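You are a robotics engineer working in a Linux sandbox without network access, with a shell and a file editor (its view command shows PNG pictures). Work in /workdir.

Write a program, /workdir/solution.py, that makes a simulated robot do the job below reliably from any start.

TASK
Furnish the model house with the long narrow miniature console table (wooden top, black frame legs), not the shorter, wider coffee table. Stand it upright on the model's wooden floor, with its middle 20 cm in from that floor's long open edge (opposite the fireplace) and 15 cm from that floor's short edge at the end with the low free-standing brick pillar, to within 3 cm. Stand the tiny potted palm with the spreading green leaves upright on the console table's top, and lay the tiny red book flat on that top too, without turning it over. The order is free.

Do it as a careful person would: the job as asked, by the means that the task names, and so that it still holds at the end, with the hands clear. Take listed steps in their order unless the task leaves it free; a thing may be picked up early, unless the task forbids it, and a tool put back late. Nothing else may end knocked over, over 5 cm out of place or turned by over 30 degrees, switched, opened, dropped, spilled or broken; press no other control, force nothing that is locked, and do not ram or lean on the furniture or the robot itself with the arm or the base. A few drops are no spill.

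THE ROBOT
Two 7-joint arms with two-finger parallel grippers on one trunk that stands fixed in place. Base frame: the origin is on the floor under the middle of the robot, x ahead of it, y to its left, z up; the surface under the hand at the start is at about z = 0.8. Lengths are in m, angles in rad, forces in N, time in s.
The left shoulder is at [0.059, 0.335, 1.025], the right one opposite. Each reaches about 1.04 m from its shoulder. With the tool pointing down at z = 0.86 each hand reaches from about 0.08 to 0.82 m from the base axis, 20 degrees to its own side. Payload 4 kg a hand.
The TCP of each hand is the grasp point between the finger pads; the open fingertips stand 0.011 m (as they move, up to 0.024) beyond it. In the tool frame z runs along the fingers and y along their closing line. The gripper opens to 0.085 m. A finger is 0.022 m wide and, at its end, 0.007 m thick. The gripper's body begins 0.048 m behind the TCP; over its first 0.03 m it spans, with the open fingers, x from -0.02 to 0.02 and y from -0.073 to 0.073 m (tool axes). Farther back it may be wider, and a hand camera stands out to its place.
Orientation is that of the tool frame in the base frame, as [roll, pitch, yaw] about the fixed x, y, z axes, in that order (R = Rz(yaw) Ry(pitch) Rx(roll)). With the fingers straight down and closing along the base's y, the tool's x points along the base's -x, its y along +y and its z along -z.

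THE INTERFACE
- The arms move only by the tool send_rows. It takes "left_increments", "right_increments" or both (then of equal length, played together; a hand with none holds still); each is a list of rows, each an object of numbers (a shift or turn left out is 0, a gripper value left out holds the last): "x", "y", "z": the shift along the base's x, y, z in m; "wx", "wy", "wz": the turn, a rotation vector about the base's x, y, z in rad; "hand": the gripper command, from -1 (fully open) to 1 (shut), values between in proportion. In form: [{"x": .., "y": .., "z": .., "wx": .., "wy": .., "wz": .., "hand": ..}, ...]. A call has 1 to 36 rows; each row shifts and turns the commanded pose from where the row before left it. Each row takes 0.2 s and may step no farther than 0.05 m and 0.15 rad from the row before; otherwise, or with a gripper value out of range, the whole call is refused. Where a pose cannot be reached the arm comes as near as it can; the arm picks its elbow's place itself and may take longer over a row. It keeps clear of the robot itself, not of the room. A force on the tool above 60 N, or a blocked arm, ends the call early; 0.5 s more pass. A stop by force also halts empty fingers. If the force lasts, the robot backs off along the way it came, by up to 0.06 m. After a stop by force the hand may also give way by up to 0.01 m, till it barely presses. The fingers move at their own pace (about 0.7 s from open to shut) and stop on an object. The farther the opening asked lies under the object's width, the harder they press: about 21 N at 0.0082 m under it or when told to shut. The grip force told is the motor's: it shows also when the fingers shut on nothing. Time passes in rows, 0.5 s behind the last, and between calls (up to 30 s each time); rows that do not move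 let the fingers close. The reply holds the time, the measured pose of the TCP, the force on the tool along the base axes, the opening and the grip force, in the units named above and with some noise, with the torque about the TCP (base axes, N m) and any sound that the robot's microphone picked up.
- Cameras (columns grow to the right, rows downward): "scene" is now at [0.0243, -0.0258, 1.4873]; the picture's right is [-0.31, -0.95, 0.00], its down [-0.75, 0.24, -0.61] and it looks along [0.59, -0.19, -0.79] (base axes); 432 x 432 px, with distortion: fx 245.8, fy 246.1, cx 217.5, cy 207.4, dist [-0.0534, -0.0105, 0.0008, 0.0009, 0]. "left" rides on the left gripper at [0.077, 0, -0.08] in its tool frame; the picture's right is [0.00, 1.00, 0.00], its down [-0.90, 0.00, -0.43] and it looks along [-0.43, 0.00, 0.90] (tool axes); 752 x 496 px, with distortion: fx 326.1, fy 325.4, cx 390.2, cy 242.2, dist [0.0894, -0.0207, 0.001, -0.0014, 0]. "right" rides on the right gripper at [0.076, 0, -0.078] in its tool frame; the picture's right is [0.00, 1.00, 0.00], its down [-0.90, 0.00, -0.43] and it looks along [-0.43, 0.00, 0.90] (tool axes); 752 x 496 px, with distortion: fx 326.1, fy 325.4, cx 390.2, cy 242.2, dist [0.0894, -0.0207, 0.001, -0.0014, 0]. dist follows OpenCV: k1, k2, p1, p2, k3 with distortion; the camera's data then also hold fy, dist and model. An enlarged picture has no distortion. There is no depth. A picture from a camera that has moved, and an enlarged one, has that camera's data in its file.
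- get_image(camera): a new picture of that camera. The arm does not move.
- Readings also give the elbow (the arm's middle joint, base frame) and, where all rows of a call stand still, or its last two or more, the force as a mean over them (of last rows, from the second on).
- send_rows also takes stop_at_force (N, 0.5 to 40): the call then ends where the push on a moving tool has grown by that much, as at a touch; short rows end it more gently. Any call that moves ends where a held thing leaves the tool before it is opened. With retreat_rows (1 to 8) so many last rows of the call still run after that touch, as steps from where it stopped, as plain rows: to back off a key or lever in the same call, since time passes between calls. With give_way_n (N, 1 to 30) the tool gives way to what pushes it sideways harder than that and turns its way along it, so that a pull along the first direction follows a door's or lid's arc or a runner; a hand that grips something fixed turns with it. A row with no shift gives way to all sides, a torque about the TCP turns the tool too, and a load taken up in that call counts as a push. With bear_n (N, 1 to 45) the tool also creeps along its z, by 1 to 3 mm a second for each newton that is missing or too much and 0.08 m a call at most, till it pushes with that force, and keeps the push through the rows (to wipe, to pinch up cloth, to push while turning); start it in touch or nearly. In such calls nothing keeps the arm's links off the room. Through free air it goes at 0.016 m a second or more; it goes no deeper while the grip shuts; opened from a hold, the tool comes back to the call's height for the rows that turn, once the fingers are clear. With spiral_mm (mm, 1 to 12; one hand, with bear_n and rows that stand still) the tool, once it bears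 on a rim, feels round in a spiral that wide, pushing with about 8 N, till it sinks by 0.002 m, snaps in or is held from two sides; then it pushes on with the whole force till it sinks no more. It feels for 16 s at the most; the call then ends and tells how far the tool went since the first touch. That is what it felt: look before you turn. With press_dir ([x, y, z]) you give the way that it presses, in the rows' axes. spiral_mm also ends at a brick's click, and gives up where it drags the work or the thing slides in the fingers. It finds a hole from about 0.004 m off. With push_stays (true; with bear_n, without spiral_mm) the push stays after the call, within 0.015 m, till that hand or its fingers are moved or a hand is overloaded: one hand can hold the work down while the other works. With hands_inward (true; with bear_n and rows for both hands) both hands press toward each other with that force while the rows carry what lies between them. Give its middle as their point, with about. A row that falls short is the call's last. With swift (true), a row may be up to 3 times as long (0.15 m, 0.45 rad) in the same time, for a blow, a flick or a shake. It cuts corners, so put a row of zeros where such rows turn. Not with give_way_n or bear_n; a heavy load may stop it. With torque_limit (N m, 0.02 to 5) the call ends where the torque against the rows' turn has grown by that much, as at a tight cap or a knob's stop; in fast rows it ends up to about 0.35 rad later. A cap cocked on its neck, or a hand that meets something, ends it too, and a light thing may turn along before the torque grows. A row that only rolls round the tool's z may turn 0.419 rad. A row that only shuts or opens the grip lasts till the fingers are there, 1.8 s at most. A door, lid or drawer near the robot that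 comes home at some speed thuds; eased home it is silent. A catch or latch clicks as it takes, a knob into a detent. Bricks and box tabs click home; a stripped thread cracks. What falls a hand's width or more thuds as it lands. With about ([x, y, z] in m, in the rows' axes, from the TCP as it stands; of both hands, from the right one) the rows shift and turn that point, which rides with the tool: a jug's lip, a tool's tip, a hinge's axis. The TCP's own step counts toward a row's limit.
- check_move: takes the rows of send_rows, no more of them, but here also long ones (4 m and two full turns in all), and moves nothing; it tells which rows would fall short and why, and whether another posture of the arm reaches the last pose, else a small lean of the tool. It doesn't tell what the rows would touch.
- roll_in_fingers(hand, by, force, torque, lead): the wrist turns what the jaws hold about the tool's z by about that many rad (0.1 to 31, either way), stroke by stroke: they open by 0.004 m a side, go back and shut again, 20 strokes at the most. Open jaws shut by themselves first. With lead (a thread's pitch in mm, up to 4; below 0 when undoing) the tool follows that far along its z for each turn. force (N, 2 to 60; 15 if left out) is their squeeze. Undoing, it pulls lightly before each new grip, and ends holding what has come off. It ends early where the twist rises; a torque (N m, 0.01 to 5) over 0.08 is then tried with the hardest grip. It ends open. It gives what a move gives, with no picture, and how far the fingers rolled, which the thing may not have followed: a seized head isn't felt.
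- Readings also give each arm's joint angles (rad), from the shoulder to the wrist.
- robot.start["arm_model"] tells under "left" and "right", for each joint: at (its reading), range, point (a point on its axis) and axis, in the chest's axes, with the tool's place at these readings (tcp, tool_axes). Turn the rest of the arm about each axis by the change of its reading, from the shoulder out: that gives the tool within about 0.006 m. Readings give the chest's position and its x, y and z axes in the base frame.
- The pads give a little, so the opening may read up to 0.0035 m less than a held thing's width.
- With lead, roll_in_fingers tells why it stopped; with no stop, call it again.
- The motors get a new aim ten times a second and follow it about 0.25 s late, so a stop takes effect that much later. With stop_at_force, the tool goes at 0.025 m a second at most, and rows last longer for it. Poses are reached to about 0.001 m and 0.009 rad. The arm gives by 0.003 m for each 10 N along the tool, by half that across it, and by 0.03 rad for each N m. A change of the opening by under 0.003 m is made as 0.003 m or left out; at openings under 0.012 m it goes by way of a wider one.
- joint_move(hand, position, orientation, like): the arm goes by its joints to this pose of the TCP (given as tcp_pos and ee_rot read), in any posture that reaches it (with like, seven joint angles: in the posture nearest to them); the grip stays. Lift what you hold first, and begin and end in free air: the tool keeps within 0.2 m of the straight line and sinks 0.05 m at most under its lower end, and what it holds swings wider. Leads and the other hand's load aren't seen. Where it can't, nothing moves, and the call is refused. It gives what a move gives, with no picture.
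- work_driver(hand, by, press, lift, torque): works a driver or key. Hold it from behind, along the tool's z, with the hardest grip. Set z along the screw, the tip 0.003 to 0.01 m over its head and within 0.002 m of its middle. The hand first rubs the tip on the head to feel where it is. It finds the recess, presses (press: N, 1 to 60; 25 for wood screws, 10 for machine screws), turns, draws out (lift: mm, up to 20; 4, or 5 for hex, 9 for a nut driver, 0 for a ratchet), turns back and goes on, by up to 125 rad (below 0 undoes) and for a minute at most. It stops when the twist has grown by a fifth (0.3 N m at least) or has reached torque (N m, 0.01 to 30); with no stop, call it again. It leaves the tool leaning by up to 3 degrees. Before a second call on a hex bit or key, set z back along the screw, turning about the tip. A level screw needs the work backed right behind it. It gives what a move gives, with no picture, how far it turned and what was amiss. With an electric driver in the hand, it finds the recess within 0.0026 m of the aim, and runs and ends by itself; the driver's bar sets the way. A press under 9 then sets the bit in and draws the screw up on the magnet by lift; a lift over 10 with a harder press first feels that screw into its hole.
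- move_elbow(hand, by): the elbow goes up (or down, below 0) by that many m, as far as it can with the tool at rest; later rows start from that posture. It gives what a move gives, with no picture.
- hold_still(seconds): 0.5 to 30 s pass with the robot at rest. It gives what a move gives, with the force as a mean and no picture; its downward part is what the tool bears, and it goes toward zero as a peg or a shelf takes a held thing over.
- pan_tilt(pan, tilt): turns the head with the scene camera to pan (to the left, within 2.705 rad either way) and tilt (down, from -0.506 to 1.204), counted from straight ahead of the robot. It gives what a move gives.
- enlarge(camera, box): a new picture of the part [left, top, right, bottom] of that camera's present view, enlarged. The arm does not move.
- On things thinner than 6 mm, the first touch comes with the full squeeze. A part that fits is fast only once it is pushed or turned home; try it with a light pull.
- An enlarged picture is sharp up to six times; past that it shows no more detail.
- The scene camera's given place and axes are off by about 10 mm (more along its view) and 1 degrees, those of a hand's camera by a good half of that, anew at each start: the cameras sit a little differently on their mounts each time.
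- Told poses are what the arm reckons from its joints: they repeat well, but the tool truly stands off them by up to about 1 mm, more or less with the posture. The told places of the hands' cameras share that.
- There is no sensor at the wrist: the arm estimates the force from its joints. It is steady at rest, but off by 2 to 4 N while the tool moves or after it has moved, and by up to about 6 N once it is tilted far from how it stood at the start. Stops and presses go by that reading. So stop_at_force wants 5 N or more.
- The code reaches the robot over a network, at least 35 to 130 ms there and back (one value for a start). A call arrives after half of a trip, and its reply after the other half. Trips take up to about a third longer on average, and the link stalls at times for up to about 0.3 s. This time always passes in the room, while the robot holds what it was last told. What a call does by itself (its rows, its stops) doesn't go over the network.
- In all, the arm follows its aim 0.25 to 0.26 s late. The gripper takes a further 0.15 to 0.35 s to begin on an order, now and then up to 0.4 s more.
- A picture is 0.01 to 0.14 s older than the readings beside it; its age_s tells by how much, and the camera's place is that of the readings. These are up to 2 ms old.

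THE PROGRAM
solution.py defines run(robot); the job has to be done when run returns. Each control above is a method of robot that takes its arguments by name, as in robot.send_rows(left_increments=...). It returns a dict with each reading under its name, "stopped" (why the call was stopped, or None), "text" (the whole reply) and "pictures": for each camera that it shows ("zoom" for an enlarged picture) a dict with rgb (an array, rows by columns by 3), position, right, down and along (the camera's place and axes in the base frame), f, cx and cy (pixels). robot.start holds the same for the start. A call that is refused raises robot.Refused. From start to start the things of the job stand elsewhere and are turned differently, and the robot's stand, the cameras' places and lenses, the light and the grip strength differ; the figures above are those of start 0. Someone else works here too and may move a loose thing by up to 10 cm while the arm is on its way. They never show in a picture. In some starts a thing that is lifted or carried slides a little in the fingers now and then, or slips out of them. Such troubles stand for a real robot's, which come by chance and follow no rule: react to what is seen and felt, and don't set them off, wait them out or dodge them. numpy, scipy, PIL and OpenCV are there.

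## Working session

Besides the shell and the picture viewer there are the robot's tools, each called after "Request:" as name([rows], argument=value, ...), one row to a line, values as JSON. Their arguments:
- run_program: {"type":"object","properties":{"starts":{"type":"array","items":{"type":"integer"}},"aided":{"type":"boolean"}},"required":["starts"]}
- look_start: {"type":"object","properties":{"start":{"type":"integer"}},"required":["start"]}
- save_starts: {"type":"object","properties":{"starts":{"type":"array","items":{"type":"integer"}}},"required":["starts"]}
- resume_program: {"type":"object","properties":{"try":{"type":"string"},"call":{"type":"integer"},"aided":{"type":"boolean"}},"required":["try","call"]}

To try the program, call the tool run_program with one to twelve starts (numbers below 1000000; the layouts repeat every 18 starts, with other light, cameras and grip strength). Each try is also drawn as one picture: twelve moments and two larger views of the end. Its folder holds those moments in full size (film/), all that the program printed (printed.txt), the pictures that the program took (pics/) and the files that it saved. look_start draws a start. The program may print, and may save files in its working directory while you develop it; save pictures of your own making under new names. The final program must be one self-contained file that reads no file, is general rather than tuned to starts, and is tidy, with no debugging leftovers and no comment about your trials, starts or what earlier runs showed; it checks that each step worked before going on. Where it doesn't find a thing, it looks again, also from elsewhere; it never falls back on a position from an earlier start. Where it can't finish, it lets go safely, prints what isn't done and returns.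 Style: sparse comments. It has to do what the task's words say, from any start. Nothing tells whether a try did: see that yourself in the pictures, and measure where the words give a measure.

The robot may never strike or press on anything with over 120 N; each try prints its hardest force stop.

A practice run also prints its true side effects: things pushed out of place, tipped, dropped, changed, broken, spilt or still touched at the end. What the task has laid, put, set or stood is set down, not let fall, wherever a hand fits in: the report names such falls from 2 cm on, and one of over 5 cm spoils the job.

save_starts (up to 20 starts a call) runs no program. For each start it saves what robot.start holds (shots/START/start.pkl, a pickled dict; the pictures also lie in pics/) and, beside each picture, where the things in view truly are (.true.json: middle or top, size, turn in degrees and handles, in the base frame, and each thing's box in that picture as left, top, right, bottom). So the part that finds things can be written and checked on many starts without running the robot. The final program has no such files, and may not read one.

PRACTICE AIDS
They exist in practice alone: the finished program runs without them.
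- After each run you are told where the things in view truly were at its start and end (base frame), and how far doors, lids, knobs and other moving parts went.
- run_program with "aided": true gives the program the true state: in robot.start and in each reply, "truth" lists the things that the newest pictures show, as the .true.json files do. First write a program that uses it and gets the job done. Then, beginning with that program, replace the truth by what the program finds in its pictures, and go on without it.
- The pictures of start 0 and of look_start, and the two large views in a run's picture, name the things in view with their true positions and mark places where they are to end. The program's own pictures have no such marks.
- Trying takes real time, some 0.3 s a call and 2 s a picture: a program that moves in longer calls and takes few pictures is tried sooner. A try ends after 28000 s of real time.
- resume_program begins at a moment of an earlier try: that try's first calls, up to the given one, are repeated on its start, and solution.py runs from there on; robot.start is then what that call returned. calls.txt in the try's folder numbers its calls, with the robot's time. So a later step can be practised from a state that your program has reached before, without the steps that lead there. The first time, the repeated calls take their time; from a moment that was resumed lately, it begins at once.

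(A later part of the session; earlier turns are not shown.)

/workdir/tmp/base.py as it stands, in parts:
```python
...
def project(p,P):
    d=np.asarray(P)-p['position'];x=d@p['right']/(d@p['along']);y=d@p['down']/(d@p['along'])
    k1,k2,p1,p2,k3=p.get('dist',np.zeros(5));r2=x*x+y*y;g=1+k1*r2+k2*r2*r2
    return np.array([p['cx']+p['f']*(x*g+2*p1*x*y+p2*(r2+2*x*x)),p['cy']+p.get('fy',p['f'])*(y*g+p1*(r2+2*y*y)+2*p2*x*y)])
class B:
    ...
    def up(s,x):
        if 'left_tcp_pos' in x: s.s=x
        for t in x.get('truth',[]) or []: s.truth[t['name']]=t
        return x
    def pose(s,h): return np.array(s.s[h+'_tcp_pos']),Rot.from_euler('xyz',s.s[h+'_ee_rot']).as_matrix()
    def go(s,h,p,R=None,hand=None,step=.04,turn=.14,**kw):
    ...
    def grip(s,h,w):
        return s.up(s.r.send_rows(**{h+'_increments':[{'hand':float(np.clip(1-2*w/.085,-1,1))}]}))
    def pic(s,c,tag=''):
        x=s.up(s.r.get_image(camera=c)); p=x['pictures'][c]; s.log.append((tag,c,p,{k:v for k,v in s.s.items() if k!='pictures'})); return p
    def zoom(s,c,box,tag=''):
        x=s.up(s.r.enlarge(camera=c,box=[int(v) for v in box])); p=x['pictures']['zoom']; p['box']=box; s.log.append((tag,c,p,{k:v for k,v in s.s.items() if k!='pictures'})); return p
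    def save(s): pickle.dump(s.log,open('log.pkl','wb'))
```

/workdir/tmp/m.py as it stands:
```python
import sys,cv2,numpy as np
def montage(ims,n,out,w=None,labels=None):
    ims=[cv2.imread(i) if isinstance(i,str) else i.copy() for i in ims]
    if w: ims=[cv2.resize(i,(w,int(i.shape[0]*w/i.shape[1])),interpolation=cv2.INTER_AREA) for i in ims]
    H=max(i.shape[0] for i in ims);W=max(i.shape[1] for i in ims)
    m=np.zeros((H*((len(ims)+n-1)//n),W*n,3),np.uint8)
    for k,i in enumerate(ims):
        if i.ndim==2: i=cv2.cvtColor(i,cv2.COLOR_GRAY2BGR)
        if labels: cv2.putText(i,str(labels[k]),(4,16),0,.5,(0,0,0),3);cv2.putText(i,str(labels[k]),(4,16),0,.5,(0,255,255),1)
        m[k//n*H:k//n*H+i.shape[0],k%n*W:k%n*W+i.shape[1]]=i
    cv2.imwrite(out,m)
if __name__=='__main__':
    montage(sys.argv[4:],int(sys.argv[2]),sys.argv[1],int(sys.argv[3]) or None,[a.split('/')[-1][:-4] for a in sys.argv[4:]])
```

View /workdir/tmp/v.png

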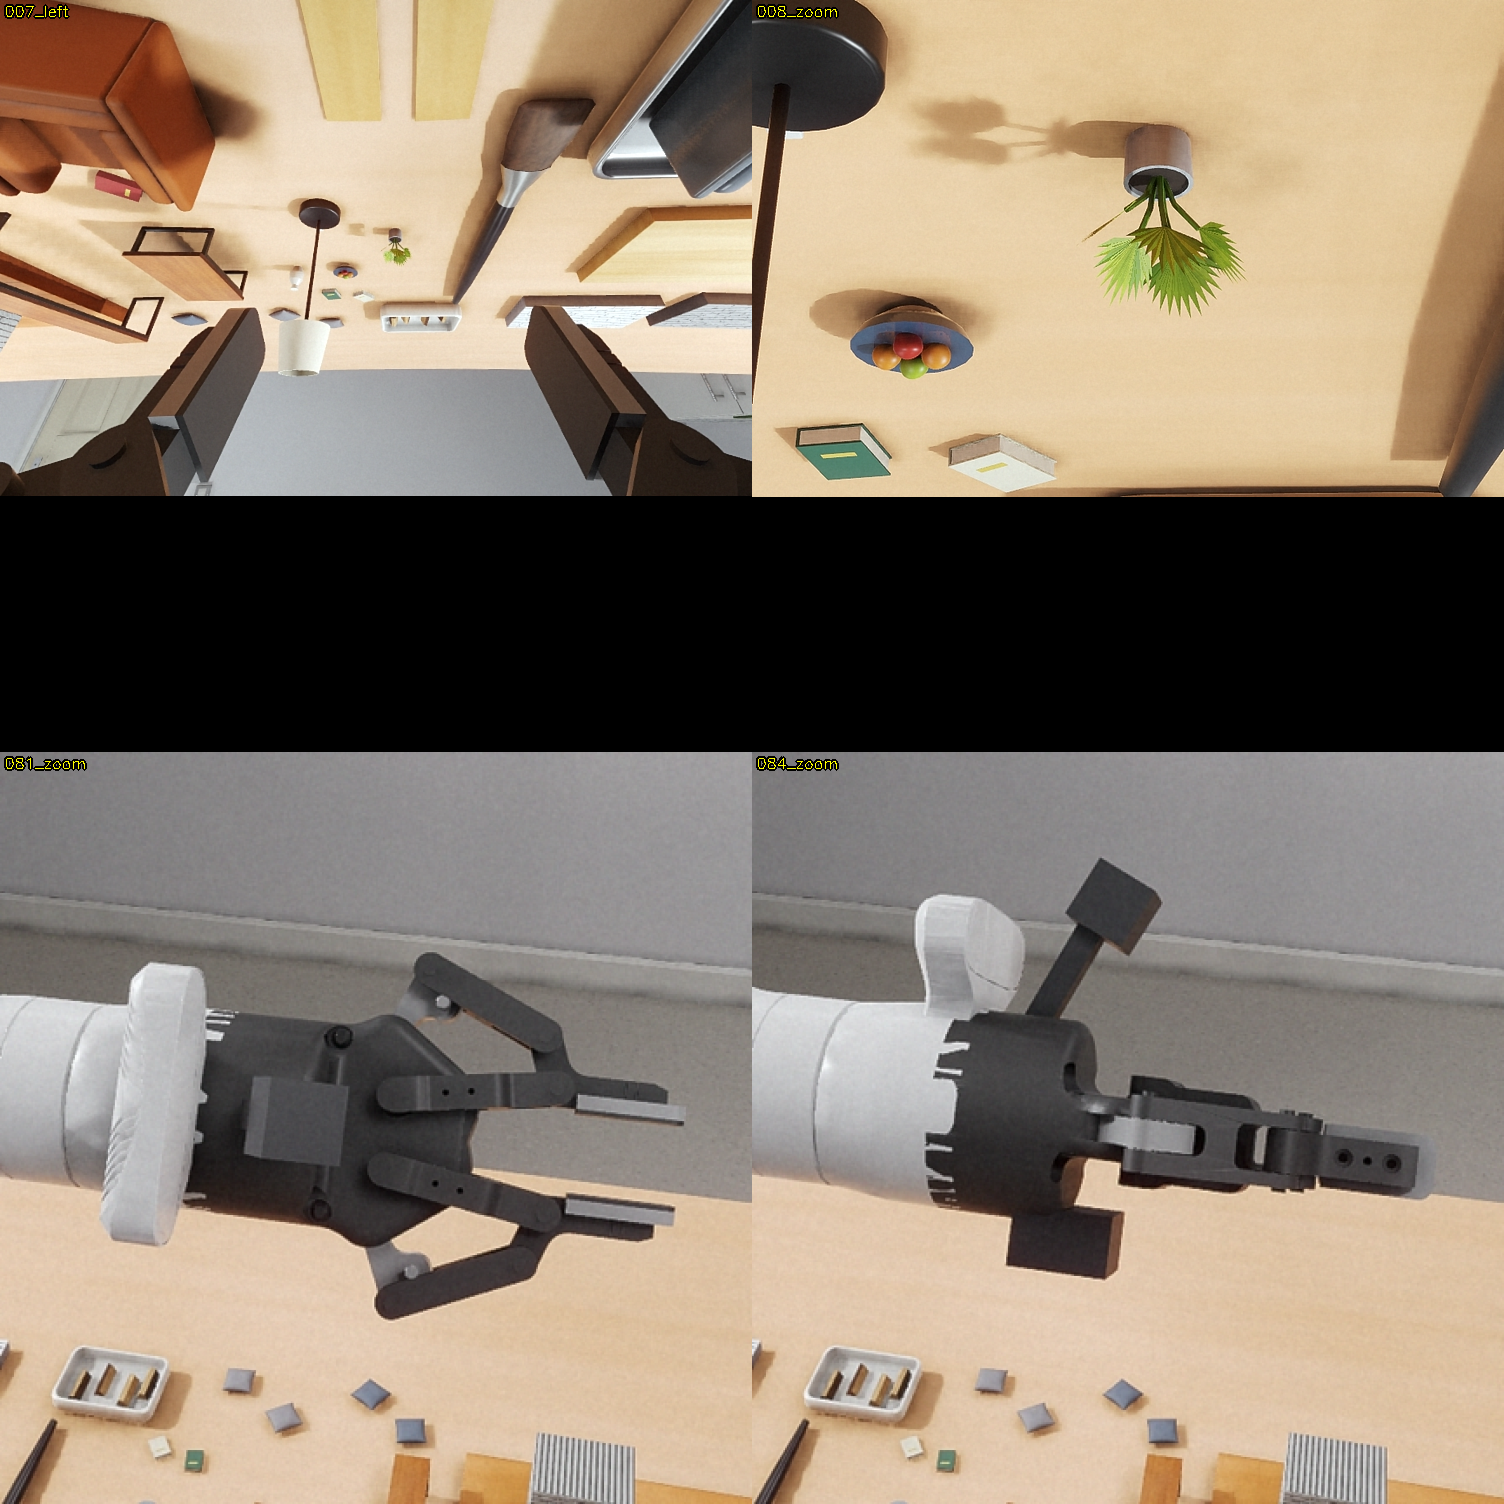

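```bash
cd /workdir; cat > tmp/c.py <<'E'
import pickle,numpy as np
from scipy.spatial.transform import Rotation as Rot
L=[l for l in pickle.load(open('runs/003_start2/log.pkl','rb')) if l[0]=='grip']
def bp(l,u,v,axis,off=0):
    p,s=l[2],l[3];P=np.array(s['left_tcp_pos']);R=Rot.from_euler('xyz',s['left_ee_rot']).as_matrix()
    u*=432/752;v*=432/752
    d=R.T@(p['along']+(u-p['cx'])/p['f']*p['right']+(v-p['cy'])/p['f']*p['down']);o=R.T@(p['position']-P)
    return (o+d*(off-o[axis])/d[axis])*1000
for n,u,v,o in [('tip in top',684,1126,0),('tip out top',685,1105,0),('tip in bot',674,1206,0),('tip out',674,1225,0),('finger end',668,1088,0),('finger end2',660,1083,0),('pad base',575,1095,0),('f base',575,1074,0),('knuckle',560,1030,0),('link',437,954,0),('link bot',390,1319,0),('knuckle bot',535,1278,0),('fbase bot',560,1230,0),('palm',478,1120,0),('body',385,1015,0),('cam',350,1085,.09),('cam',345,1165,.09),('cam',252,1076,.09),('white',205,975,.055),('white',165,1245,.055)]:
    print(n,bp(L[0],u,v-752,0,o).round(1))
for n,u,v,o in [('tip top',1430,1135,0),('tip bot',1420,1199,0),('knuckle',1310,1112,0),('knuckle',1300,1191,0),('inner link',1255,1098,0),('inner link',1245,1186,0),('body',1090,1025,0),('body',1070,1205,0),('blk',1122,1213,0),('blk',1117,1277,0),('blk',1007,1264,0),('cam',1161,905,0),('cam',1128,954,0),('cam',1101,858,0),('stalk',1060,1015,0),('white',1022,940,0),('white',975,897,0)]:
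    print(n,bp(L[1],u-752,v-752,1,o).round(1))
E
python3 tmp/c.py
```

```text
tip in top [  0.  -10.4  39.9]
tip out top [  0.  -18.   39.8]
tip in bot [ 0.  18.4 38.2]
tip out [ 0.  25.1 38.7]
finger end [  0.  -23.6  33.4]
finger end2 [  0.  -25.2  30.5]
pad base [  0.  -18.5   0.6]
f base [  0.  -26.1   0. ]
knuckle [  0.  -41.8  -6.5]
link [  0.  -66.8 -53.8]
link bot [  0.   68.3 -60.1]
knuckle bot [ 0.  48.5 -9. ]
fbase bot [ 0.  30.6 -1.3]
palm [  0.   -6.5 -33.8]
body [  0.  -42.7 -71.3]
cam [ 90.  -11.8 -69.2]
cam [ 90.   12.1 -68.7]
cam [ 90.  -12.2 -99.3]
white [  55.   -46.2 -126.4]
white [  55.    44.2 -131.1]
tip top [ 7.4  0.  38.3]
tip bot [-15.7   0.   36.4]
knuckle [11.9  0.  -4.7]
knuckle [-16.8   0.   -6.1]
inner link [ 15.2   0.  -24.9]
inner link [-16.9   0.  -25.9]
body [ 37.1   0.  -88. ]
body [-29.9   0.  -89.4]
blk [-30.9   0.  -69.9]
blk [-54.3   0.  -69.6]
blk [ -53.7    0.  -110.9]
cam [ 83.9   0.  -65.5]
cam [ 64.7   0.  -76.2]
cam [100.2   0.  -89.6]
stalk [ 40.    0.  -99.7]
white [  67.1    0.  -116.8]
white [  82.3    0.  -136.6]
```

```bash
cd /workdir; cat >> tmp/base.py <<'E'
def ori(h=0.,tilt=0.):
    return Rot.from_euler('z',h).as_matrix() @ np.diag([1.,-1,-1]) @ Rot.from_euler('y',tilt).as_matrix()
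def brief(x,h='left'): return [x['t'],x[h+'_tcp_pos'],x[h+'_ee_rot'],x[h+'_contact_force'],x[h+'_width'],x[h+'_gripper_force'],x['stopped']]
def setup(b):
    p,R=b.pose('right')
    b.go('right',[.6,p[1],1.12]); x=b.go('right',[.58,-.58,1.12]); print(brief(x,'right'),x['right_elbow'],x['right_joint angles'])
    x=b.up(b.r.joint_move(hand='left',position=[.5,.2,1.08],orientation=[float(v) for v in Rot.from_matrix(ori(0,.2)).as_euler('xyz')],like=[.3,.45,0,1.45,0,1.25,0])); print(brief(x),x['left_joint angles'],x['left_elbow'])
E
cat tmp/base.py > solution.py; cat >> solution.py <<'E'
def run(robot):
    b=B(robot); T0={}
    for t in robot.start['truth']: T0.setdefault(t['name'],t)
    setup(b)
    def show(n): print('   ',[(t['centre'],t['yaw'],t['tilt']) for t in b.last if t['name']==n][:1])
    def snap():
        x=robot.get_image(camera='left'); b.up(x); p=x['pictures']['left']; b.last=x['truth']; P,R=b.pose('left'); u=project(p,P+R[:,2]*.018); b.zoom('left',[u[0]-90,u[1]-70,u[0]+90,u[1]+70])
    b.go('left',[.7,.25,.93],ori())
    for w in [.012,.025,.04]:
        b.grip('left',w)
        x=b.go('left',[.7,.25,.83]); print(brief(x))
        x=b.go('left',[.7,.25,.815],step=.001,stop_at_force=5); print(w,brief(x))
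        x=b.up(robot.hold_still(seconds=.5)); print(brief(x))
        x=b.go('left',[.7,.25,.84]); print(brief(x))
    b.go('left',[.7,.25,.95])
    n='miniature potted palm'; c=np.array(T0[n]['centre'])
    b.go('left',[c[0],c[1],.95],ori(1.08),hand=1-2*.03/.085)
    x=b.go('left',[c[0],c[1],.86]); print(brief(x),x['left_joint angles'],x['left_elbow'])
    x=b.go('left',[c[0],c[1],.8255],step=.004,stop_at_force=6); print(brief(x)); snap(); show(n)
    for w in [.024,.02,.016,.012,.009,.006]:
        x=b.grip('left',w); print(w,brief(x)); snap(); show(n)
        if x['left_gripper_force']>3: break
    x=b.go('left',[c[0],c[1],.95],step=.01); print(brief(x)); snap(); show(n)
    x=b.go('left',[c[0],c[1],.826],step=.01); print(brief(x))
    x=b.grip('left',.028); snap(); show(n)
    x=b.go('left',[c[0],c[1],.95],step=.01); print(brief(x))
    n='miniature book'; c=np.array(T0[n]['centre']); h=np.radians(T0[n]['yaw'])+np.pi/2
    b.go('left',[c[0],c[1],.95],ori(h),hand=1-2*.022/.085)
    x=b.go('left',[c[0],c[1],.84]); print(brief(x),x['left_joint angles'],x['left_elbow'])
    x=b.go('left',[c[0],c[1],.825],step=.002,stop_at_force=6); print(brief(x)); snap(); show(n)
    x=b.grip('left',.008); print(brief(x)); snap(); show(n)
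    x=b.go('left',[c[0],c[1],.95],step=.01); print(brief(x)); snap(); show(n)
    x=b.go('left',[c[0],c[1],.8255],step=.01); print(brief(x))
    x=b.grip('left',.02); snap(); show(n)
    x=b.go('left',[c[0],c[1],.95],step=.01); print(brief(x))
    b.save()
E
```

```text
(no output)
```

Request:
run_program(starts=[2], aided=true)

```text
start 2: the program ran to its end; ended at 71 s after 61 calls; force stops 0; side effects: none; picture: runs/004_start2/film.png
truly, at the start (base frame, m): miniature console table middle [0.557, 0.082, 0.818], turned 92.0 degrees; model right room floor top [0.435, -0.05, 0.812], turned 90.0 degrees; miniature potted palm middle [0.517, 0.291, 0.811], turned 74.0 degrees; miniature console top top [0.557, 0.082, 0.837], turned 92.0 degrees; miniature book middle [0.473, 0.162, 0.802], turned -39.0 degrees; miniature box tree middle [0.303, -0.213, 0.928], turned 90.0 degrees; miniature grey sofa middle [0.456, -0.205, 0.832], turned 94.0 degrees; miniature floor lamp middle [0.495, 0.25, 0.841], turned 90.0 degrees; model house middle [0.45, -0.31, 1.006], turned 90.0 degrees; miniature log middle [0.313, -0.22, 0.844], turned 90.0 degrees; miniature log middle [0.311, -0.228, 0.847], turned 90.0 degrees; miniature log middle [0.31, -0.235, 0.844], turned 90.0 degrees; miniature log middle [0.313, -0.234, 0.835], turned 90.0 degrees; soft dusting brush middle [0.525, 0.346, 0.805], turned 179.0 degrees; miniature armchair middle [0.42, 0.195, 0.818], turned 170.0 degrees; resin armchair print middle [0.415, 0.411, 0.822], turned -180.0 degrees
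truly, at the end (base frame, m): miniature console table middle [0.557, 0.082, 0.818], turned 92.0 degrees; model right room floor top [0.435, -0.05, 0.812], turned 90.0 degrees; miniature console top top [0.557, 0.082, 0.837], turned 92.0 degrees; miniature book middle [0.471, 0.163, 0.802], turned -36.0 degrees; miniature coffee table middle [0.54, 0.165, 0.81], turned 87.0 degrees; miniature armchair middle [0.42, 0.195, 0.818], turned 170.0 degrees; miniature armchair middle [0.425, 0.115, 0.818], turned -175.0 degrees; miniature floor lamp middle [0.495, 0.25, 0.841], turned 90.0 degrees; miniature lamp switch middle [0.508, 0.248, 0.803], slid to 0.0 (shut 0.0, open 0.004); floor veneer strip middle [0.38, 0.275, 0.801], turned -180.0 degrees; floor veneer strip middle [0.38, 0.307, 0.801], turned -178.0 degrees; soft dusting brush middle [0.525, 0.346, 0.805], turned 179.0 degrees; miniature rug middle [0.276, 0.138, 0.801], its own corners [[0.346, 0.083, 0.801], [0.347, 0.182, 0.801], [0.208, 0.19, 0.801], [0.207, 0.092, 0.801]], 100% lying open; keep box lid middle [0.244, 0.3, 0.858], turned to -0.0 degrees (shut 0.0, open 105.0); log dish middle [0.666, 0.315, 0.807], turned 90.0 degrees; resin armchair print middle [0.415, 0.411, 0.822], turned -180.0 degrees
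truly, parts that move: keep box lid turns from 0 (shut) to 105 (open) degrees: -0 at the start, -0 to -0 on the way, -0 at the end; miniature lamp switch slides from 0 (shut) to 4 (open) mm: 0 at the start, 0 to 0 on the way, 0 at the end
d by as much as was asked; the commanded pose now lies on the row's line, as far along as the tool got"]
[33.2, [0.7005, 0.2501, 0.8306], [-3.14, 0.004, 0.0], [1.2, 0.2, 0.7], 0.0395, 0.0, None]
[34.0, [0.6995, 0.2504, 0.8398], [-3.14, 0.004, 0.0], [-0.6, -0.9, -0.7], 0.0395, 0.0, None]
[38.7, [0.5176, 0.2905, 0.86], [-3.14, -0.002, 1.078], [1.3, 0.9, 0.6], 0.0296, 0.0, None] [0.349, 0.583, 0.394, 1.747, -0.279, 0.867, -0.908] [0.2821, 0.256, 1.375]
[41.0, [0.5169, 0.2909, 0.826], [-3.142, -0.002, 1.078], [0.2, 0.6, -1.2], 0.0296, 0.0, None]
    [([0.517, 0.291, 0.811], 74.0, 0)]
0.024 [42.3, [0.517, 0.291, 0.8261], [-3.142, -0.002, 1.078], [0.1, 0.7, -1.2], 0.0236, 0.1, None]
    [([0.517, 0.291, 0.811], 74.0, 0)]
0.02 [43.6, [0.517, 0.291, 0.8261], [-3.142, -0.002, 1.078], [0.1, 0.6, -1.2], 0.0196, 0.0, None]
    [([0.517, 0.291, 0.811], 74.0, 0)]
0.016 [45.0, [0.517, 0.291, 0.8261], [-3.142, -0.002, 1.078], [0.1, 0.7, -1.3], 0.0163, 0.8, None]
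    [([0.517, 0.291, 0.811], 74.0, 1)]
0.012 [46.2, [0.517, 0.291, 0.8261], [-3.142, -0.002, 1.078], [0.1, 0.6, -1.2], 0.016, 20.7, None]
    [([0.517, 0.291, 0.811], 74.0, 1)]
[49.5, [0.5169, 0.292, 0.9495], [-3.142, -0.002, 1.077], [0.7, 0.1, 0.6], 0.016, 19.7, None]
    [([0.517, 0.292, 0.934], 74.0, 1)]
[52.7, [0.5167, 0.2906, 0.8258], [-3.142, -0.002, 1.078], [-0.4, 0.8, 0.6], 0.016, 20.7, None]
    [([0.516, 0.29, 0.811], 74.0, 0)]
[57.1, [0.5171, 0.29, 0.9509], [-3.142, -0.002, 1.078], [1.1, 1.4, -0.5], 0.0276, 0.1, None]
[59.8, [0.4729, 0.1627, 0.8396], [3.141, -0.002, 0.892], [0.2, 0.0, 0.8], 0.0217, 0.1, None] [0.609, 0.588, 0.33, 1.817, -0.257, 0.78, -1.038] [0.256, 0.2001, 1.3737]
[61.9, [0.4731, 0.1619, 0.8254], [3.141, -0.002, 0.892], [-0.3, 0.8, 1.3], 0.0217, 0.0, None]
    [([0.473, 0.162, 0.802], -39.0, 0)]
[63.7, [0.4729, 0.1617, 0.8254], [3.141, -0.002, 0.892], [-0.4, 0.9, 1.3], 0.0116, 21.2, None]
    [([0.473, 0.162, 0.802], -39.0, 0)]
STOP stopped in row 4 (left hand): the held thing left the tool; the commanded pose is now the measured one
[64.8, [0.4732, 0.1623, 0.8547], [3.138, -0.004, 0.894], [-0.7, -0.2, 0.1], 0.0065, 0.0, 'stopped in row 4 (left hand): the held thing left the tool; the commanded pose is now the measured one']
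    [([0.471, 0.163, 0.802], -36.0, 0)]
[66.1, [0.4729, 0.1619, 0.8278], [3.14, -0.002, 0.894], [-0.7, 1.5, 5.5], 0.008, 0.7, None]
    [([0.471, 0.163, 0.802], -36.0, 0)]
[70.9, [0.4728, 0.1624, 0.9484], [3.14, -0.002, 0.892], [0.4, 0.4, -1.3], 0.0199, 0.1, None]
```

```bash
cd /workdir; D=$(ls -d runs/* | tail -1); cut -c1-260 $D/printed.txt; python3 tmp/m.py tmp/v.png 4 376 $D/pics/*zoom.png
```

```text
STOP stopped in row 4 (right hand): the arm was blocked (upper arm on something outside); the commanded pose is now the measured one
[4.8, [0.5807, -0.5371, 1.1185], [3.14, 0.0, 3.14], [-0.4, 2.2, 0.6], 0.0851, 0.1, None] [0.3058, -0.5601, 1.2781] [-0.717, 0.942, -1.58, 0.681, 1.145, 2.051, 3.068]
[13.2, [0.5, 0.2, 1.0797], [-3.14, -0.202, 0.0], [0.2, 1.3, 0.4], 0.0851, 0.0, None] [0.525, 0.213, 0.25, 1.532, 0.007, 1.21, -0.288] [0.141, 0.2889, 1.4361]
[17.8, [0.7006, 0.2498, 0.8308], [3.138, 0.004, 0.0], [-0.5, 0.2, -0.5], 0.0116, 0.1, None]
STOP stopped in row 10 (left hand): the force on the tool changed by as much as was asked; the commanded pose now lies on the row's line, as far along as the tool got
0.012 [20.4, [0.7003, 0.2499, 0.8243], [3.14, 0.0, 0.0], [0.6, 1.0, -0.3], 0.0116, 0.0, "stopped in row 10 (left hand): the force on the tool changed by as much as was asked; the commanded pose now lies on the row's line, as far along as the tool got"]
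[21.4, [0.7003, 0.2499, 0.8243], [3.14, 0.0, 0.0], [0.3, 1.1, -0.6], 0.0116, 0.1, None]
[22.2, [0.6992, 0.2502, 0.8401], [3.14, 0.0, 0.0], [1.3, 0.8, -0.9], 0.0116, 0.0, None]
[24.1, [0.7, 0.2502, 0.8294], [3.14, 0.0, 0.0], [-0.3, -0.3, 0.8], 0.0249, 0.1, None]
STOP stopped in row 10 (left hand): the force on the tool changed by as much as was asked; the commanded pose now lies on the row's line, as far along as the tool got
0.025 [26.7, [0.7001, 0.2503, 0.8241], [3.14, 0.0, 0.0], [-0.3, 0.6, 2.2], 0.0249, 0.2, "stopped in row 10 (left hand): the force on the tool changed by as much as was asked; the commanded pose now lies on the row's line, as far along as the tool got"]
[27.7, [0.7002, 0.2503, 0.8241], [3.14, 0.0, 0.0], [-0.2, 0.6, 1.5], 0.0249, 0.0, None]
[28.5, [0.7, 0.2489, 0.8396], [3.14, -0.002, 0.0], [0.9, -0.1, -0.1], 0.0249, 0.1, None]
[30.4, [0.7, 0.2503, 0.8307], [3.14, -0.002, 0.0], [1.0, -0.5, 1.0], 0.0395, 0.1, None]
STOP stopped in row 6 (left hand): the force on the tool changed by as much as was asked; the commanded pose now lies on the row's line, as far along as the tool got
0.04 [32.2, [0.7004, 0.2502, 0.8306], [-3.138, -0.005, 0.0], [0.7, 1.0, 1.8], 0.0395, 0.5, "stopped in row 6 (left hand): the force on the tool changed by as much as was asked; the commanded pose now lies on the row's line, as far along as the tool got"]
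[33.2, [0.7005, 0.2501, 0.8306], [-3.14, 0.004, 0.0], [1.2, 0.2, 0.7], 0.0395, 0.0, None]
[34.0, [0.6995, 0.2504, 0.8398], [-3.14, 0.004, 0.0], [-0.6, -0.9, -0.7], 0.0395, 0.0, None]
[38.7, [0.5176, 0.2905, 0.86], [-3.14, -0.002, 1.078], [1.3, 0.9, 0.6], 0.0296, 0.0, None] [0.349, 0.583, 0.394, 1.747, -0.279, 0.867, -0.908] [0.2821, 0.256, 1.375]
[41.0, [0.5169, 0.2909, 0.826], [-3.142, -0.002, 1.078], [0.2, 0.6, -1.2], 0.0296, 0.0, None]
    [([0.517, 0.291, 0.811], 74.0, 0)]
0.024 [42.3, [0.517, 0.291, 0.8261], [-3.142, -0.002, 1.078], [0.1, 0.7, -1.2], 0.0236, 0.1, None]
    [([0.517, 0.291, 0.811], 74.0, 0)]
0.02 [43.6, [0.517, 0.291, 0.8261], [-3.142, -0.002, 1.078], [0.1, 0.6, -1.2], 0.0196, 0.0, None]
    [([0.517, 0.291, 0.811], 74.0, 0)]
0.016 [45.0, [0.517, 0.291, 0.8261], [-3.142, -0.002, 1.078], [0.1, 0.7, -1.3], 0.0163, 0.8, None]
    [([0.517, 0.291, 0.811], 74.0, 1)]
0.012 [46.2, [0.517, 0.291, 0.8261], [-3.142, -0.002, 1.078], [0.1, 0.6, -1.2], 0.016, 20.7, None]
    [([0.517, 0.291, 0.811], 74.0, 1)]
[49.5, [0.5169, 0.292, 0.9495], [-3.142, -0.002, 1.077], [0.7, 0.1, 0.6], 0.016, 19.7, None]
    [([0.517, 0.292, 0.934], 74.0, 1)]
[52.7, [0.5167, 0.2906, 0.8258], [-3.142, -0.002, 1.078], [-0.4, 0.8, 0.6], 0.016, 20.7, None]
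    [([0.516, 0.29, 0.811], 74.0, 0)]
[57.1, [0.5171, 0.29, 0.9509], [-3.142, -0.002, 1.078], [1.1, 1.4, -0.5], 0.0276, 0.1, None]
[59.8, [0.4729, 0.1627, 0.8396], [3.141, -0.002, 0.892], [0.2, 0.0, 0.8], 0.0217, 0.1, None] [0.609, 0.588, 0.33, 1.817, -0.257, 0.78, -1.038] [0.256, 0.2001, 1.3737]
[61.9, [0.4731, 0.1619, 0.8254], [3.141, -0.002, 0.892], [-0.3, 0.8, 1.3], 0.0217, 0.0, None]
    [([0.473, 0.162, 0.802], -39.0, 0)]
[63.7, [0.4729, 0.1617, 0.8254], [3.141, -0.002, 0.892], [-0.4, 0.9, 1.3], 0.0116, 21.2, None]
    [([0.473, 0.162, 0.802], -39.0, 0)]
STOP stopped in row 4 (left hand): the held thing left the tool; the commanded pose is now the measured one
[64.8, [0.4732, 0.1623, 0.8547], [3.138, -0.004, 0.894], [-0.7, -0.2, 0.1], 0.0065, 0.0, 'stopped in row 4 (left hand): the held thing left the tool; the commanded pose is now the measured one']
    [([0.471, 0.163, 0.802], -36.0, 0)]
[66.1, [0.4729, 0.1619, 0.8278], [3.14, -0.002, 0.894], [-0.7, 1.5, 5.5], 0.008, 0.7, None]
    [([0.471, 0.163, 0.802], -36.0, 0)]
[70.9, [0.4728, 0.1624, 0.9484], [3.14, -0.002, 0.892], [0.4, 0.4, -1.3], 0.0199, 0.1, None]
```

View /workdir/tmp/v.png

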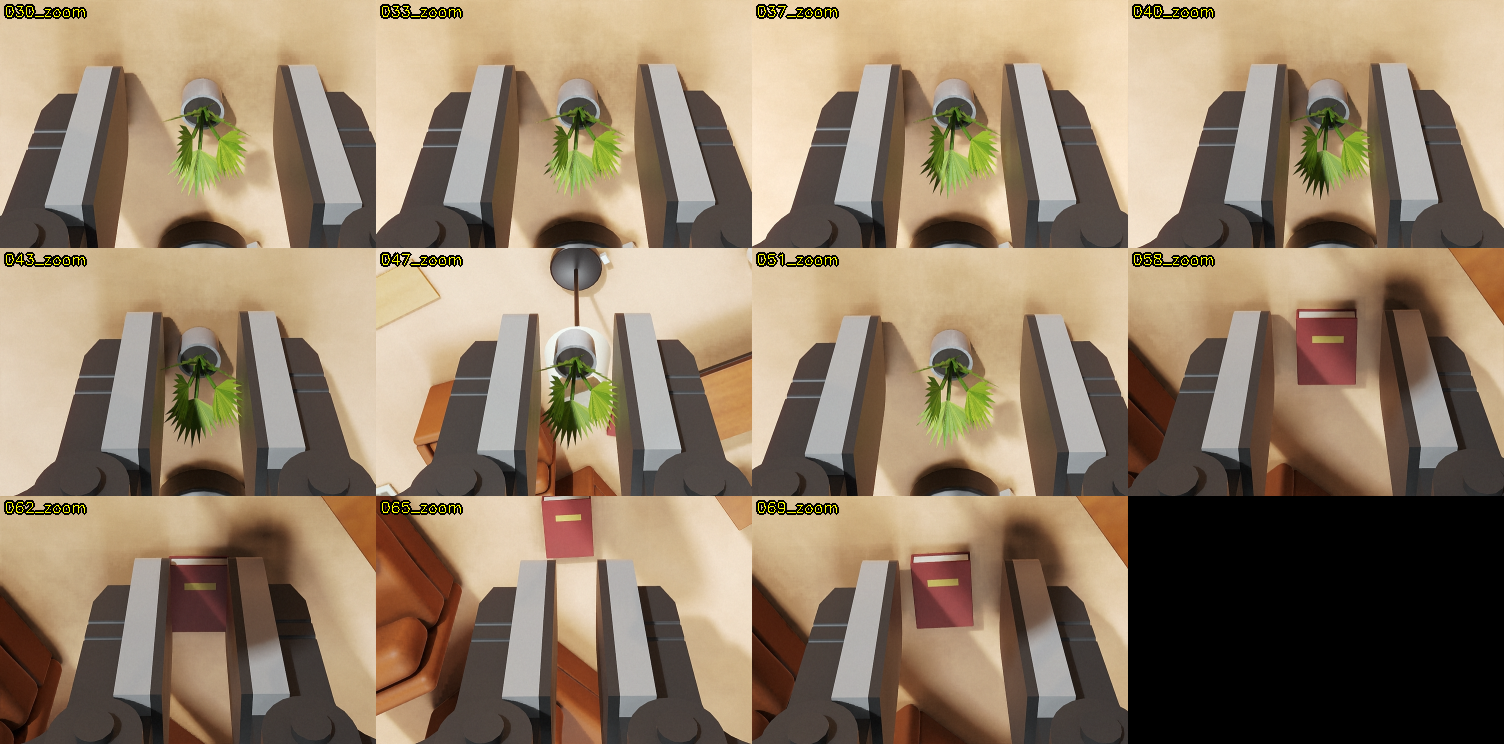

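```bash
cd /workdir; cat >> tmp/base.py <<'E'
def rz(a): return Rot.from_euler('z',a).as_matrix()
def setup(b):
    p,R=b.pose('right'); sh=np.array([.06,-.335,1.025])
    az=np.arctan2(p[1]-sh[1],p[0]-sh[0])
    def bent(a,pitch,r,z):
        Rn=rz(a)@Rot.from_euler('y',-pitch).as_matrix()@rz(-az)@R
        return sh+rz(a)@[r,0,z]+.31*Rn[:,2],Rn
    x=b.go('right',*bent(az,.9,.3,.5)); print(brief(x,'right'),x['right_elbow'],x['right_joint angles'])
    x=b.go('right',*bent(-.3,1.2,.18,.55)); print(brief(x,'right'),x['right_elbow'],x['right_joint angles'])
    x=b.up(b.r.joint_move(hand='left',position=[.5,.15,1.08],orientation=[float(v) for v in Rot.from_matrix(ori(0,.25)).as_euler('xyz')],like=[.3,.45,0,1.45,0,1.25,0])); print(brief(x),x['left_joint angles'],x['left_elbow'])
E
cat tmp/base.py > solution.py; cat >> solution.py <<'E'
def run(robot):
    b=B(robot); T0={}
    for t in robot.start['truth']: T0.setdefault(t['name'],t)
    setup(b)
    b.pic('left','global')
    def ring(c,z,out,hs,tag,tilt=0):
        az=np.arctan2(c[1]-.335,c[0]-.06)
        for h in hs:
            h+=az
            x=b.go('left',[c[0]+out*np.cos(h),c[1]+out*np.sin(h),z],ori(h,tilt)); print(tag,brief(x)[:3],x['left_joint angles'],x['left_elbow'])
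            b.pic('left',tag)
    c=[.54,.1]
    ring(c,1.05,.1,[-1.1,-2.2],'global')
    x=b.go('left',[.5,.1,1.05],ori(-1.)); ring(c,1.05,.1,[0,1.1,2.2],'global')
    g=np.array(T0['model right room floor']['top'])+[.015,-.05,0]
    for p,h,t in [([g[0]+.05,g[1]+.12,1.04],.3,.3),([g[0]+.0,g[1]+.05,1.04],-.8,.3)]:
        x=b.go('left',p,ori(h,t)); print('house',brief(x)[:3],x['left_joint angles'],x['left_elbow']); b.pic('left','house')
    x=b.go('left',[.52,.1,1.05],ori(0))
    for n,s in [('miniature console table',1),('miniature potted palm',-1),('miniature book',1)]:
        c=T0[n]['centre']
        ring(c,.99 if 'cons' in n or c[0]<.46 else .95,.04,np.array([-2.1,-.7,.7,2.1])*s,n)
        p=b.log[-1][2]; u=project(p,c); r=100 if 'cons' in n else 42
        b.zoom('left',[u[0]-r,u[1]-r,u[0]+r,u[1]+r],n+' zoom')
        if 'cons' in n: continue
        b.go('left',[c[0],c[1],1.0])
    b.pic('scene','scene')
    b.log.append(('truth','',T0,None))
    b.save()
E
```

```text
(no output)
```

Request:
run_program(starts=[20], aided=true)

```text
start 20: the program ran to its end; ended at 75 s after 50 calls; force stops 0; side effects: none; picture: runs/005_start20/film.png
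truly, at the start (base frame, m): miniature console table middle [0.557, 0.082, 0.818], turned 92.0 degrees; model right room floor top [0.435, -0.05, 0.812], turned 90.0 degrees; miniature potted palm middle [0.517, 0.291, 0.811], turned 74.0 degrees; miniature console top top [0.557, 0.082, 0.837], turned 92.0 degrees; miniature book middle [0.473, 0.162, 0.802], turned -39.0 degrees; miniature floor lamp middle [0.495, 0.25, 0.841], turned 90.0 degrees; miniature box tree middle [0.303, -0.213, 0.928], turned 90.0 degrees; miniature armchair middle [0.42, 0.195, 0.818], turned 170.0 degrees; soft dusting brush middle [0.525, 0.346, 0.805], turned 179.0 degrees; floor veneer strip middle [0.38, 0.275, 0.801], turned -180.0 degrees; floor veneer strip middle [0.38, 0.307, 0.801], turned -178.0 degrees; miniature fruit bowl middle [0.565, 0.255, 0.804], turned 90.0 degrees; miniature vase middle [0.565, 0.22, 0.808], turned 90.0 degrees; miniature coffee table middle [0.54, 0.165, 0.81], turned 87.0 degrees; resin armchair print middle [0.415, 0.411, 0.822], turned -180.0 degrees; miniature armchair middle [0.425, 0.115, 0.818], turned -175.0 degrees
truly, at the end (base frame, m): miniature console table middle [0.557, 0.082, 0.818], turned 92.0 degrees; model right room floor top [0.435, -0.05, 0.812], turned 90.0 degrees; miniature potted palm middle [0.517, 0.291, 0.811], turned 74.0 degrees; miniature console top top [0.557, 0.082, 0.837], turned 92.0 degrees; miniature book middle [0.473, 0.162, 0.802], turned -39.0 degrees; miniature coffee table middle [0.54, 0.165, 0.81], turned 87.0 degrees; miniature floor lamp middle [0.495, 0.25, 0.841], turned 90.0 degrees; miniature armchair middle [0.42, 0.195, 0.818], turned 170.0 degrees; miniature armchair middle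 [0.425, 0.115, 0.818], turned -175.0 degrees; miniature lamp switch middle [0.508, 0.248, 0.803], slid to 0.0 (shut 0.0, open 0.004); miniature vase middle [0.565, 0.22, 0.808], turned 90.0 degrees; miniature fruit bowl middle [0.565, 0.255, 0.804], turned 90.0 degrees; floor veneer strip middle [0.38, 0.275, 0.801], turned -180.0 degrees; miniature book middle [0.614, 0.237, 0.802], turned 100.0 degrees; floor veneer strip middle [0.38, 0.307, 0.801], turned -178.0 degrees; miniature book middle [0.62, 0.264, 0.802], turned 125.0 degrees
truly, parts that move: miniature lamp switch slides from 0 (shut) to 4 (open) mm: 0 at the start, 0 to 0 on the way, 0 at the end
99, 1.4078]
global [25.0, [0.6293, 0.0567, 1.0506], [-3.136, 0.002, -0.456]] [0.499, 0.881, 0.222, 0.475, -0.169, 1.794, 0.061] [0.3492, 0.179, 1.2911]
global [27.5, [0.62, 0.159, 1.0494], [3.136, 0.0, 0.646]] [0.471, 0.71, 0.449, 0.85, -0.29, 1.627, -0.784] [0.309, 0.2101, 1.342]
global [29.9, [0.5219, 0.1986, 1.051], [-3.137, 0.002, 1.747]] [0.707, 0.468, 0.712, 1.328, -0.304, 1.459, -1.761] [0.2113, 0.21, 1.3991]
house [32.9, [0.4996, 0.0203, 1.0393], [-3.138, -0.309, 0.288]] [1.033, 0.456, 0.429, 1.368, 0.073, 1.175, -0.97] [0.1608, 0.172, 1.402]
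house [35.5, [0.4513, -0.0504, 1.0401], [3.14, -0.295, -0.793]] [0.815, 0.368, 0.075, 1.466, -0.047, 1.014, 0.063] [0.1679, 0.2229, 1.4171]
miniature console table [42.1, [0.5232, 0.0604, 0.9908], [-3.138, 0.0, -2.576]] [0.37, 0.6, -0.281, 1.23, 0.162, 1.33, 1.934] [0.2819, 0.25, 1.3731]
miniature console table [45.1, [0.573, 0.0448, 0.99], [-3.142, 0.002, -1.167]] [0.52, 0.714, 0.035, 0.993, -0.021, 1.436, 0.675] [0.3021, 0.1969, 1.343]
miniature console table [47.9, [0.5953, 0.091, 0.9896], [3.139, -0.005, 0.229]] [0.581, 0.717, 0.36, 1.018, -0.234, 1.44, -0.504] [0.2961, 0.1821, 1.3398]
miniature console table [50.9, [0.5546, 0.1215, 0.99], [-3.138, 0.0, 1.63]] [0.768, 0.646, 0.703, 1.246, -0.407, 1.395, -1.724] [0.2489, 0.1571, 1.3591]
miniature potted palm [53.1, [0.5, 0.3279, 0.9496], [-3.136, 0.003, 2.002]] [0.553, 0.487, 0.82, 1.691, -0.391, 1.138, -1.623] [0.2351, 0.2309, 1.3941]
miniature potted palm [56.0, [0.5501, 0.3139, 0.9495], [3.138, -0.004, 0.602]] [0.318, 0.527, 0.452, 1.515, -0.244, 1.152, -0.421] [0.2648, 0.269, 1.3871]
miniature potted palm [58.7, [0.546, 0.2626, 0.9495], [-3.14, 0.002, -0.792]] [0.213, 0.51, 0.12, 1.499, -0.063, 1.136, 0.709] [0.262, 0.292, 1.3922]
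miniature potted palm [61.7, [0.4928, 0.2582, 0.9502], [3.138, 0.002, -2.199]] [-0.007, 0.417, -0.241, 1.669, 0.113, 1.072, 1.929] [0.2289, 0.3368, 1.41]
miniature book [65.0, [0.4405, 0.1377, 0.9488], [3.14, 0.005, -2.498]] [0.227, 0.401, -0.335, 1.712, 0.154, 1.052, 1.883] [0.2189, 0.2989, 1.4131]
miniature book [68.0, [0.4911, 0.1264, 0.95], [-3.141, -0.005, -1.094]] [0.426, 0.478, -0.016, 1.55, 0.003, 1.108, 0.653] [0.239, 0.255, 1.3979]
miniature book [70.7, [0.5109, 0.1752, 0.9502], [-3.142, 0.0, 0.3]] [0.555, 0.489, 0.347, 1.555, -0.178, 1.129, -0.469] [0.2329, 0.2299, 1.3949]
miniature book [73.7, [0.4685, 0.2018, 0.9506], [3.14, 0.005, 1.707]] [0.784, 0.424, 0.688, 1.733, -0.305, 1.091, -1.703] [0.19, 0.2099, 1.4069]
```

```bash
cd /workdir; D=$(ls -d runs/* | tail -1); head -13 $D/printed.txt| cut -c1-260 ; python3 tmp/m.py tmp/v.png 3 500 $(ls $D/pics/*left.png | sed -n 2,13p) 
```

```text
[2.2, [0.4595, 0.033, 1.3325], [2.433, 0.611, 2.91], [0.3, -0.2, -0.4], 0.0851, 0.1, None] [0.0581, -0.3381, 1.4461] [0.545, -0.012, -0.175, 1.326, -0.03, 0.927, 2.428]
[5.7, [0.5081, -0.474, 1.4625], [2.094, 0.754, 1.651], [0.2, 0.3, -1.1], 0.0851, 0.0, None] [-0.0449, -0.3531, 1.4323] [0.161, -0.262, 0.29, 1.349, 0.253, 0.855, 2.234]
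[14.7, [0.4999, 0.1497, 1.0805], [3.136, -0.248, 0.001], [0.8, 0.6, -0.4], 0.0851, 0.1, None] [0.724, 0.232, 0.353, 1.524, 0.01, 1.169, -0.394] [0.138, 0.2692, 1.4339]
global [17.9, [0.5422, -0.0007, 1.0499], [-3.133, -0.004, -1.555]] [0.606, 0.688, 0.012, 0.85, -0.005, 1.593, 0.96] [0.283, 0.1821, 1.35]
global [20.3, [0.451, 0.0538, 1.0503], [-3.141, 0.003, -2.656]] [0.449, 0.428, -0.264, 1.316, 0.112, 1.412, 1.95] [0.2179, 0.2599, 1.4078]
global [25.0, [0.6293, 0.0567, 1.0506], [-3.136, 0.002, -0.456]] [0.499, 0.881, 0.222, 0.475, -0.169, 1.794, 0.061] [0.3492, 0.179, 1.2911]
global [27.5, [0.62, 0.159, 1.0494], [3.136, 0.0, 0.646]] [0.471, 0.71, 0.449, 0.85, -0.29, 1.627, -0.784] [0.309, 0.2101, 1.342]
global [29.9, [0.5219, 0.1986, 1.051], [-3.137, 0.002, 1.747]] [0.707, 0.468, 0.712, 1.328, -0.304, 1.459, -1.761] [0.2113, 0.21, 1.3991]
house [32.9, [0.4996, 0.0203, 1.0393], [-3.138, -0.309, 0.288]] [1.033, 0.456, 0.429, 1.368, 0.073, 1.175, -0.97] [0.1608, 0.172, 1.402]
house [35.5, [0.4513, -0.0504, 1.0401], [3.14, -0.295, -0.793]] [0.815, 0.368, 0.075, 1.466, -0.047, 1.014, 0.063] [0.1679, 0.2229, 1.4171]
miniature console table [42.1, [0.5232, 0.0604, 0.9908], [-3.138, 0.0, -2.576]] [0.37, 0.6, -0.281, 1.23, 0.162, 1.33, 1.934] [0.2819, 0.25, 1.3731]
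miniature console table [45.1, [0.573, 0.0448, 0.99], [-3.142, 0.002, -1.167]] [0.52, 0.714, 0.035, 0.993, -0.021, 1.436, 0.675] [0.3021, 0.1969, 1.343]
miniature console table [47.9, [0.5953, 0.091, 0.9896], [3.139, -0.005, 0.229]] [0.581, 0.717, 0.36, 1.018, -0.234, 1.44, -0.504] [0.2961, 0.1821, 1.3398]
```

View /workdir/tmp/v.png

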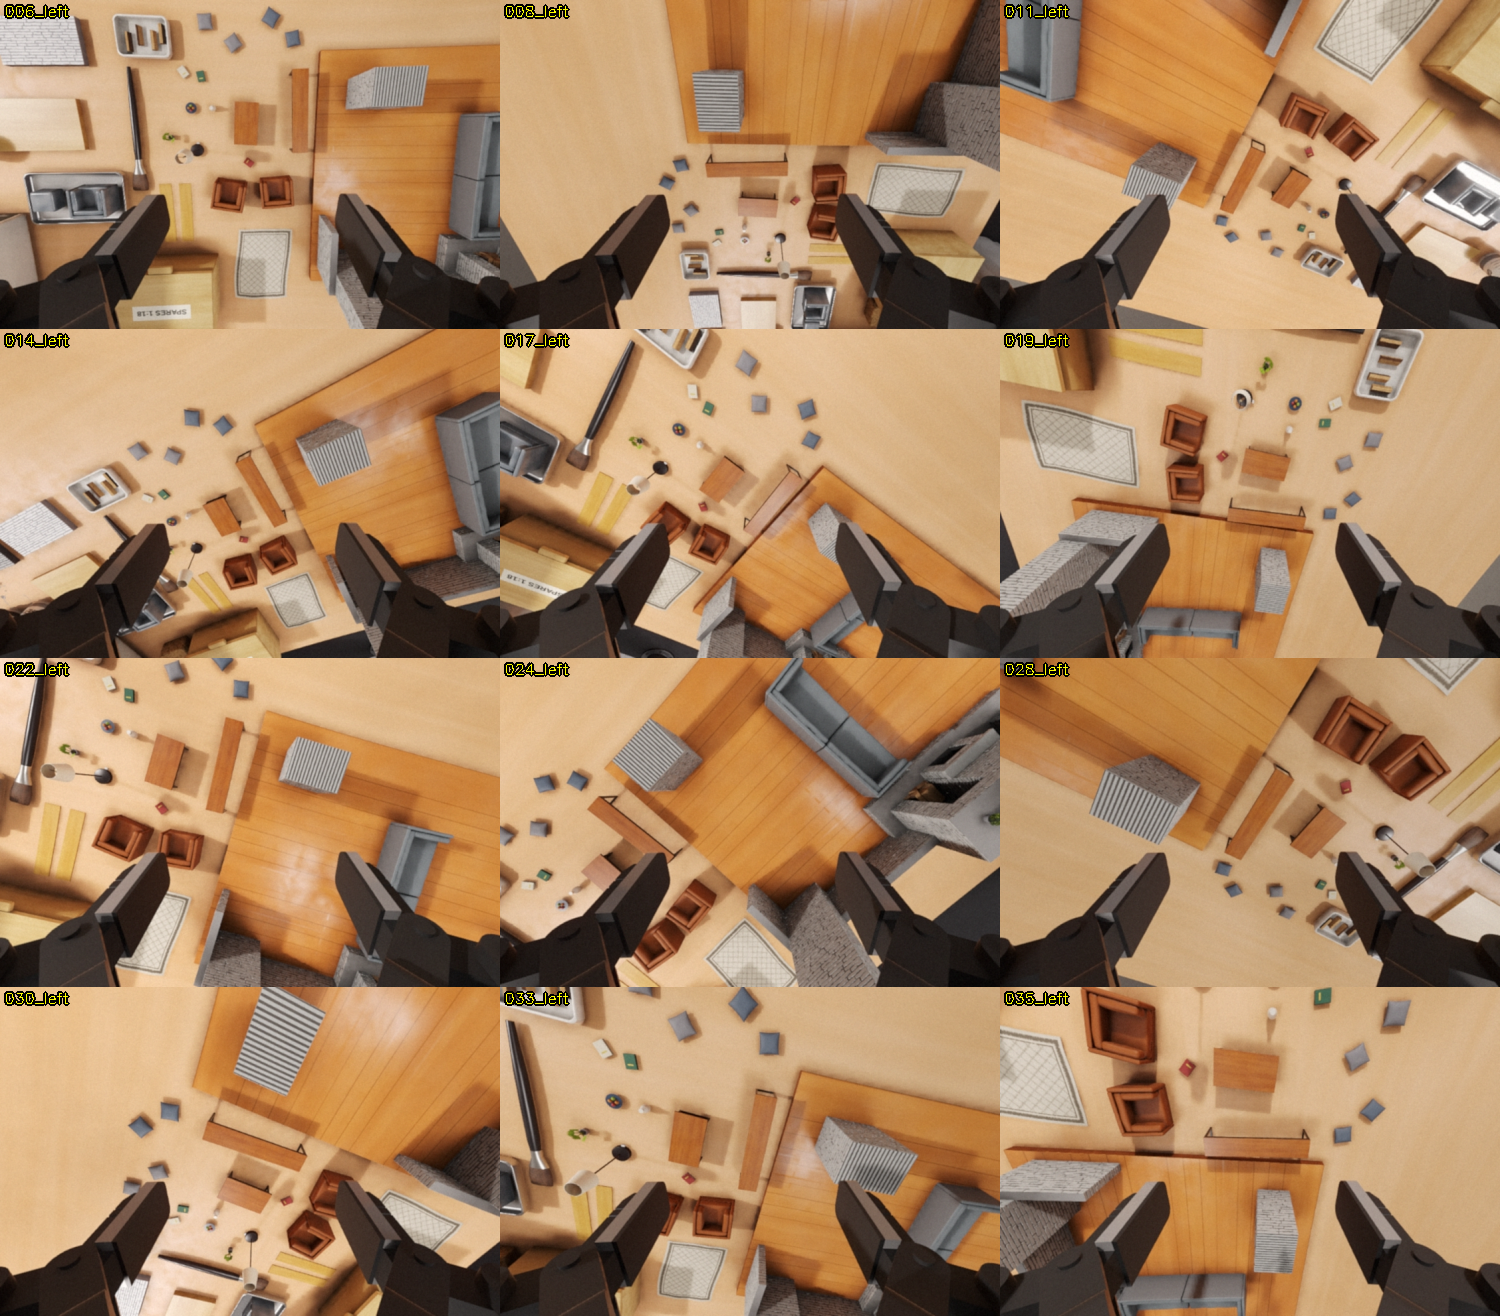

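```bash
cd /workdir; sed -i 's/; print(tag,brief(x)\[:3\].*$//; s/; print(.house.,brief(x)\[:3\],x\[.left_joint angles.\],x\[.left_elbow.\])//; s/; print(brief(x,.right.).*$//' solution.py; grep -n print solution.py | cut -c1-150
```

```text
24:            if x['stopped']: print('STOP',x['stopped']); break
39:    x=b.up(b.r.joint_move(hand='left',position=[.5,.2,1.08],orientation=[float(v) for v in Rot.from_matrix(ori(0,.2)).as_euler('xyz')],like=[.3,.45
49:    x=b.up(b.r.joint_move(hand='left',position=[.5,.15,1.08],orientation=[float(v) for v in Rot.from_matrix(ori(0,.25)).as_euler('xyz')],like=[.3,.
```

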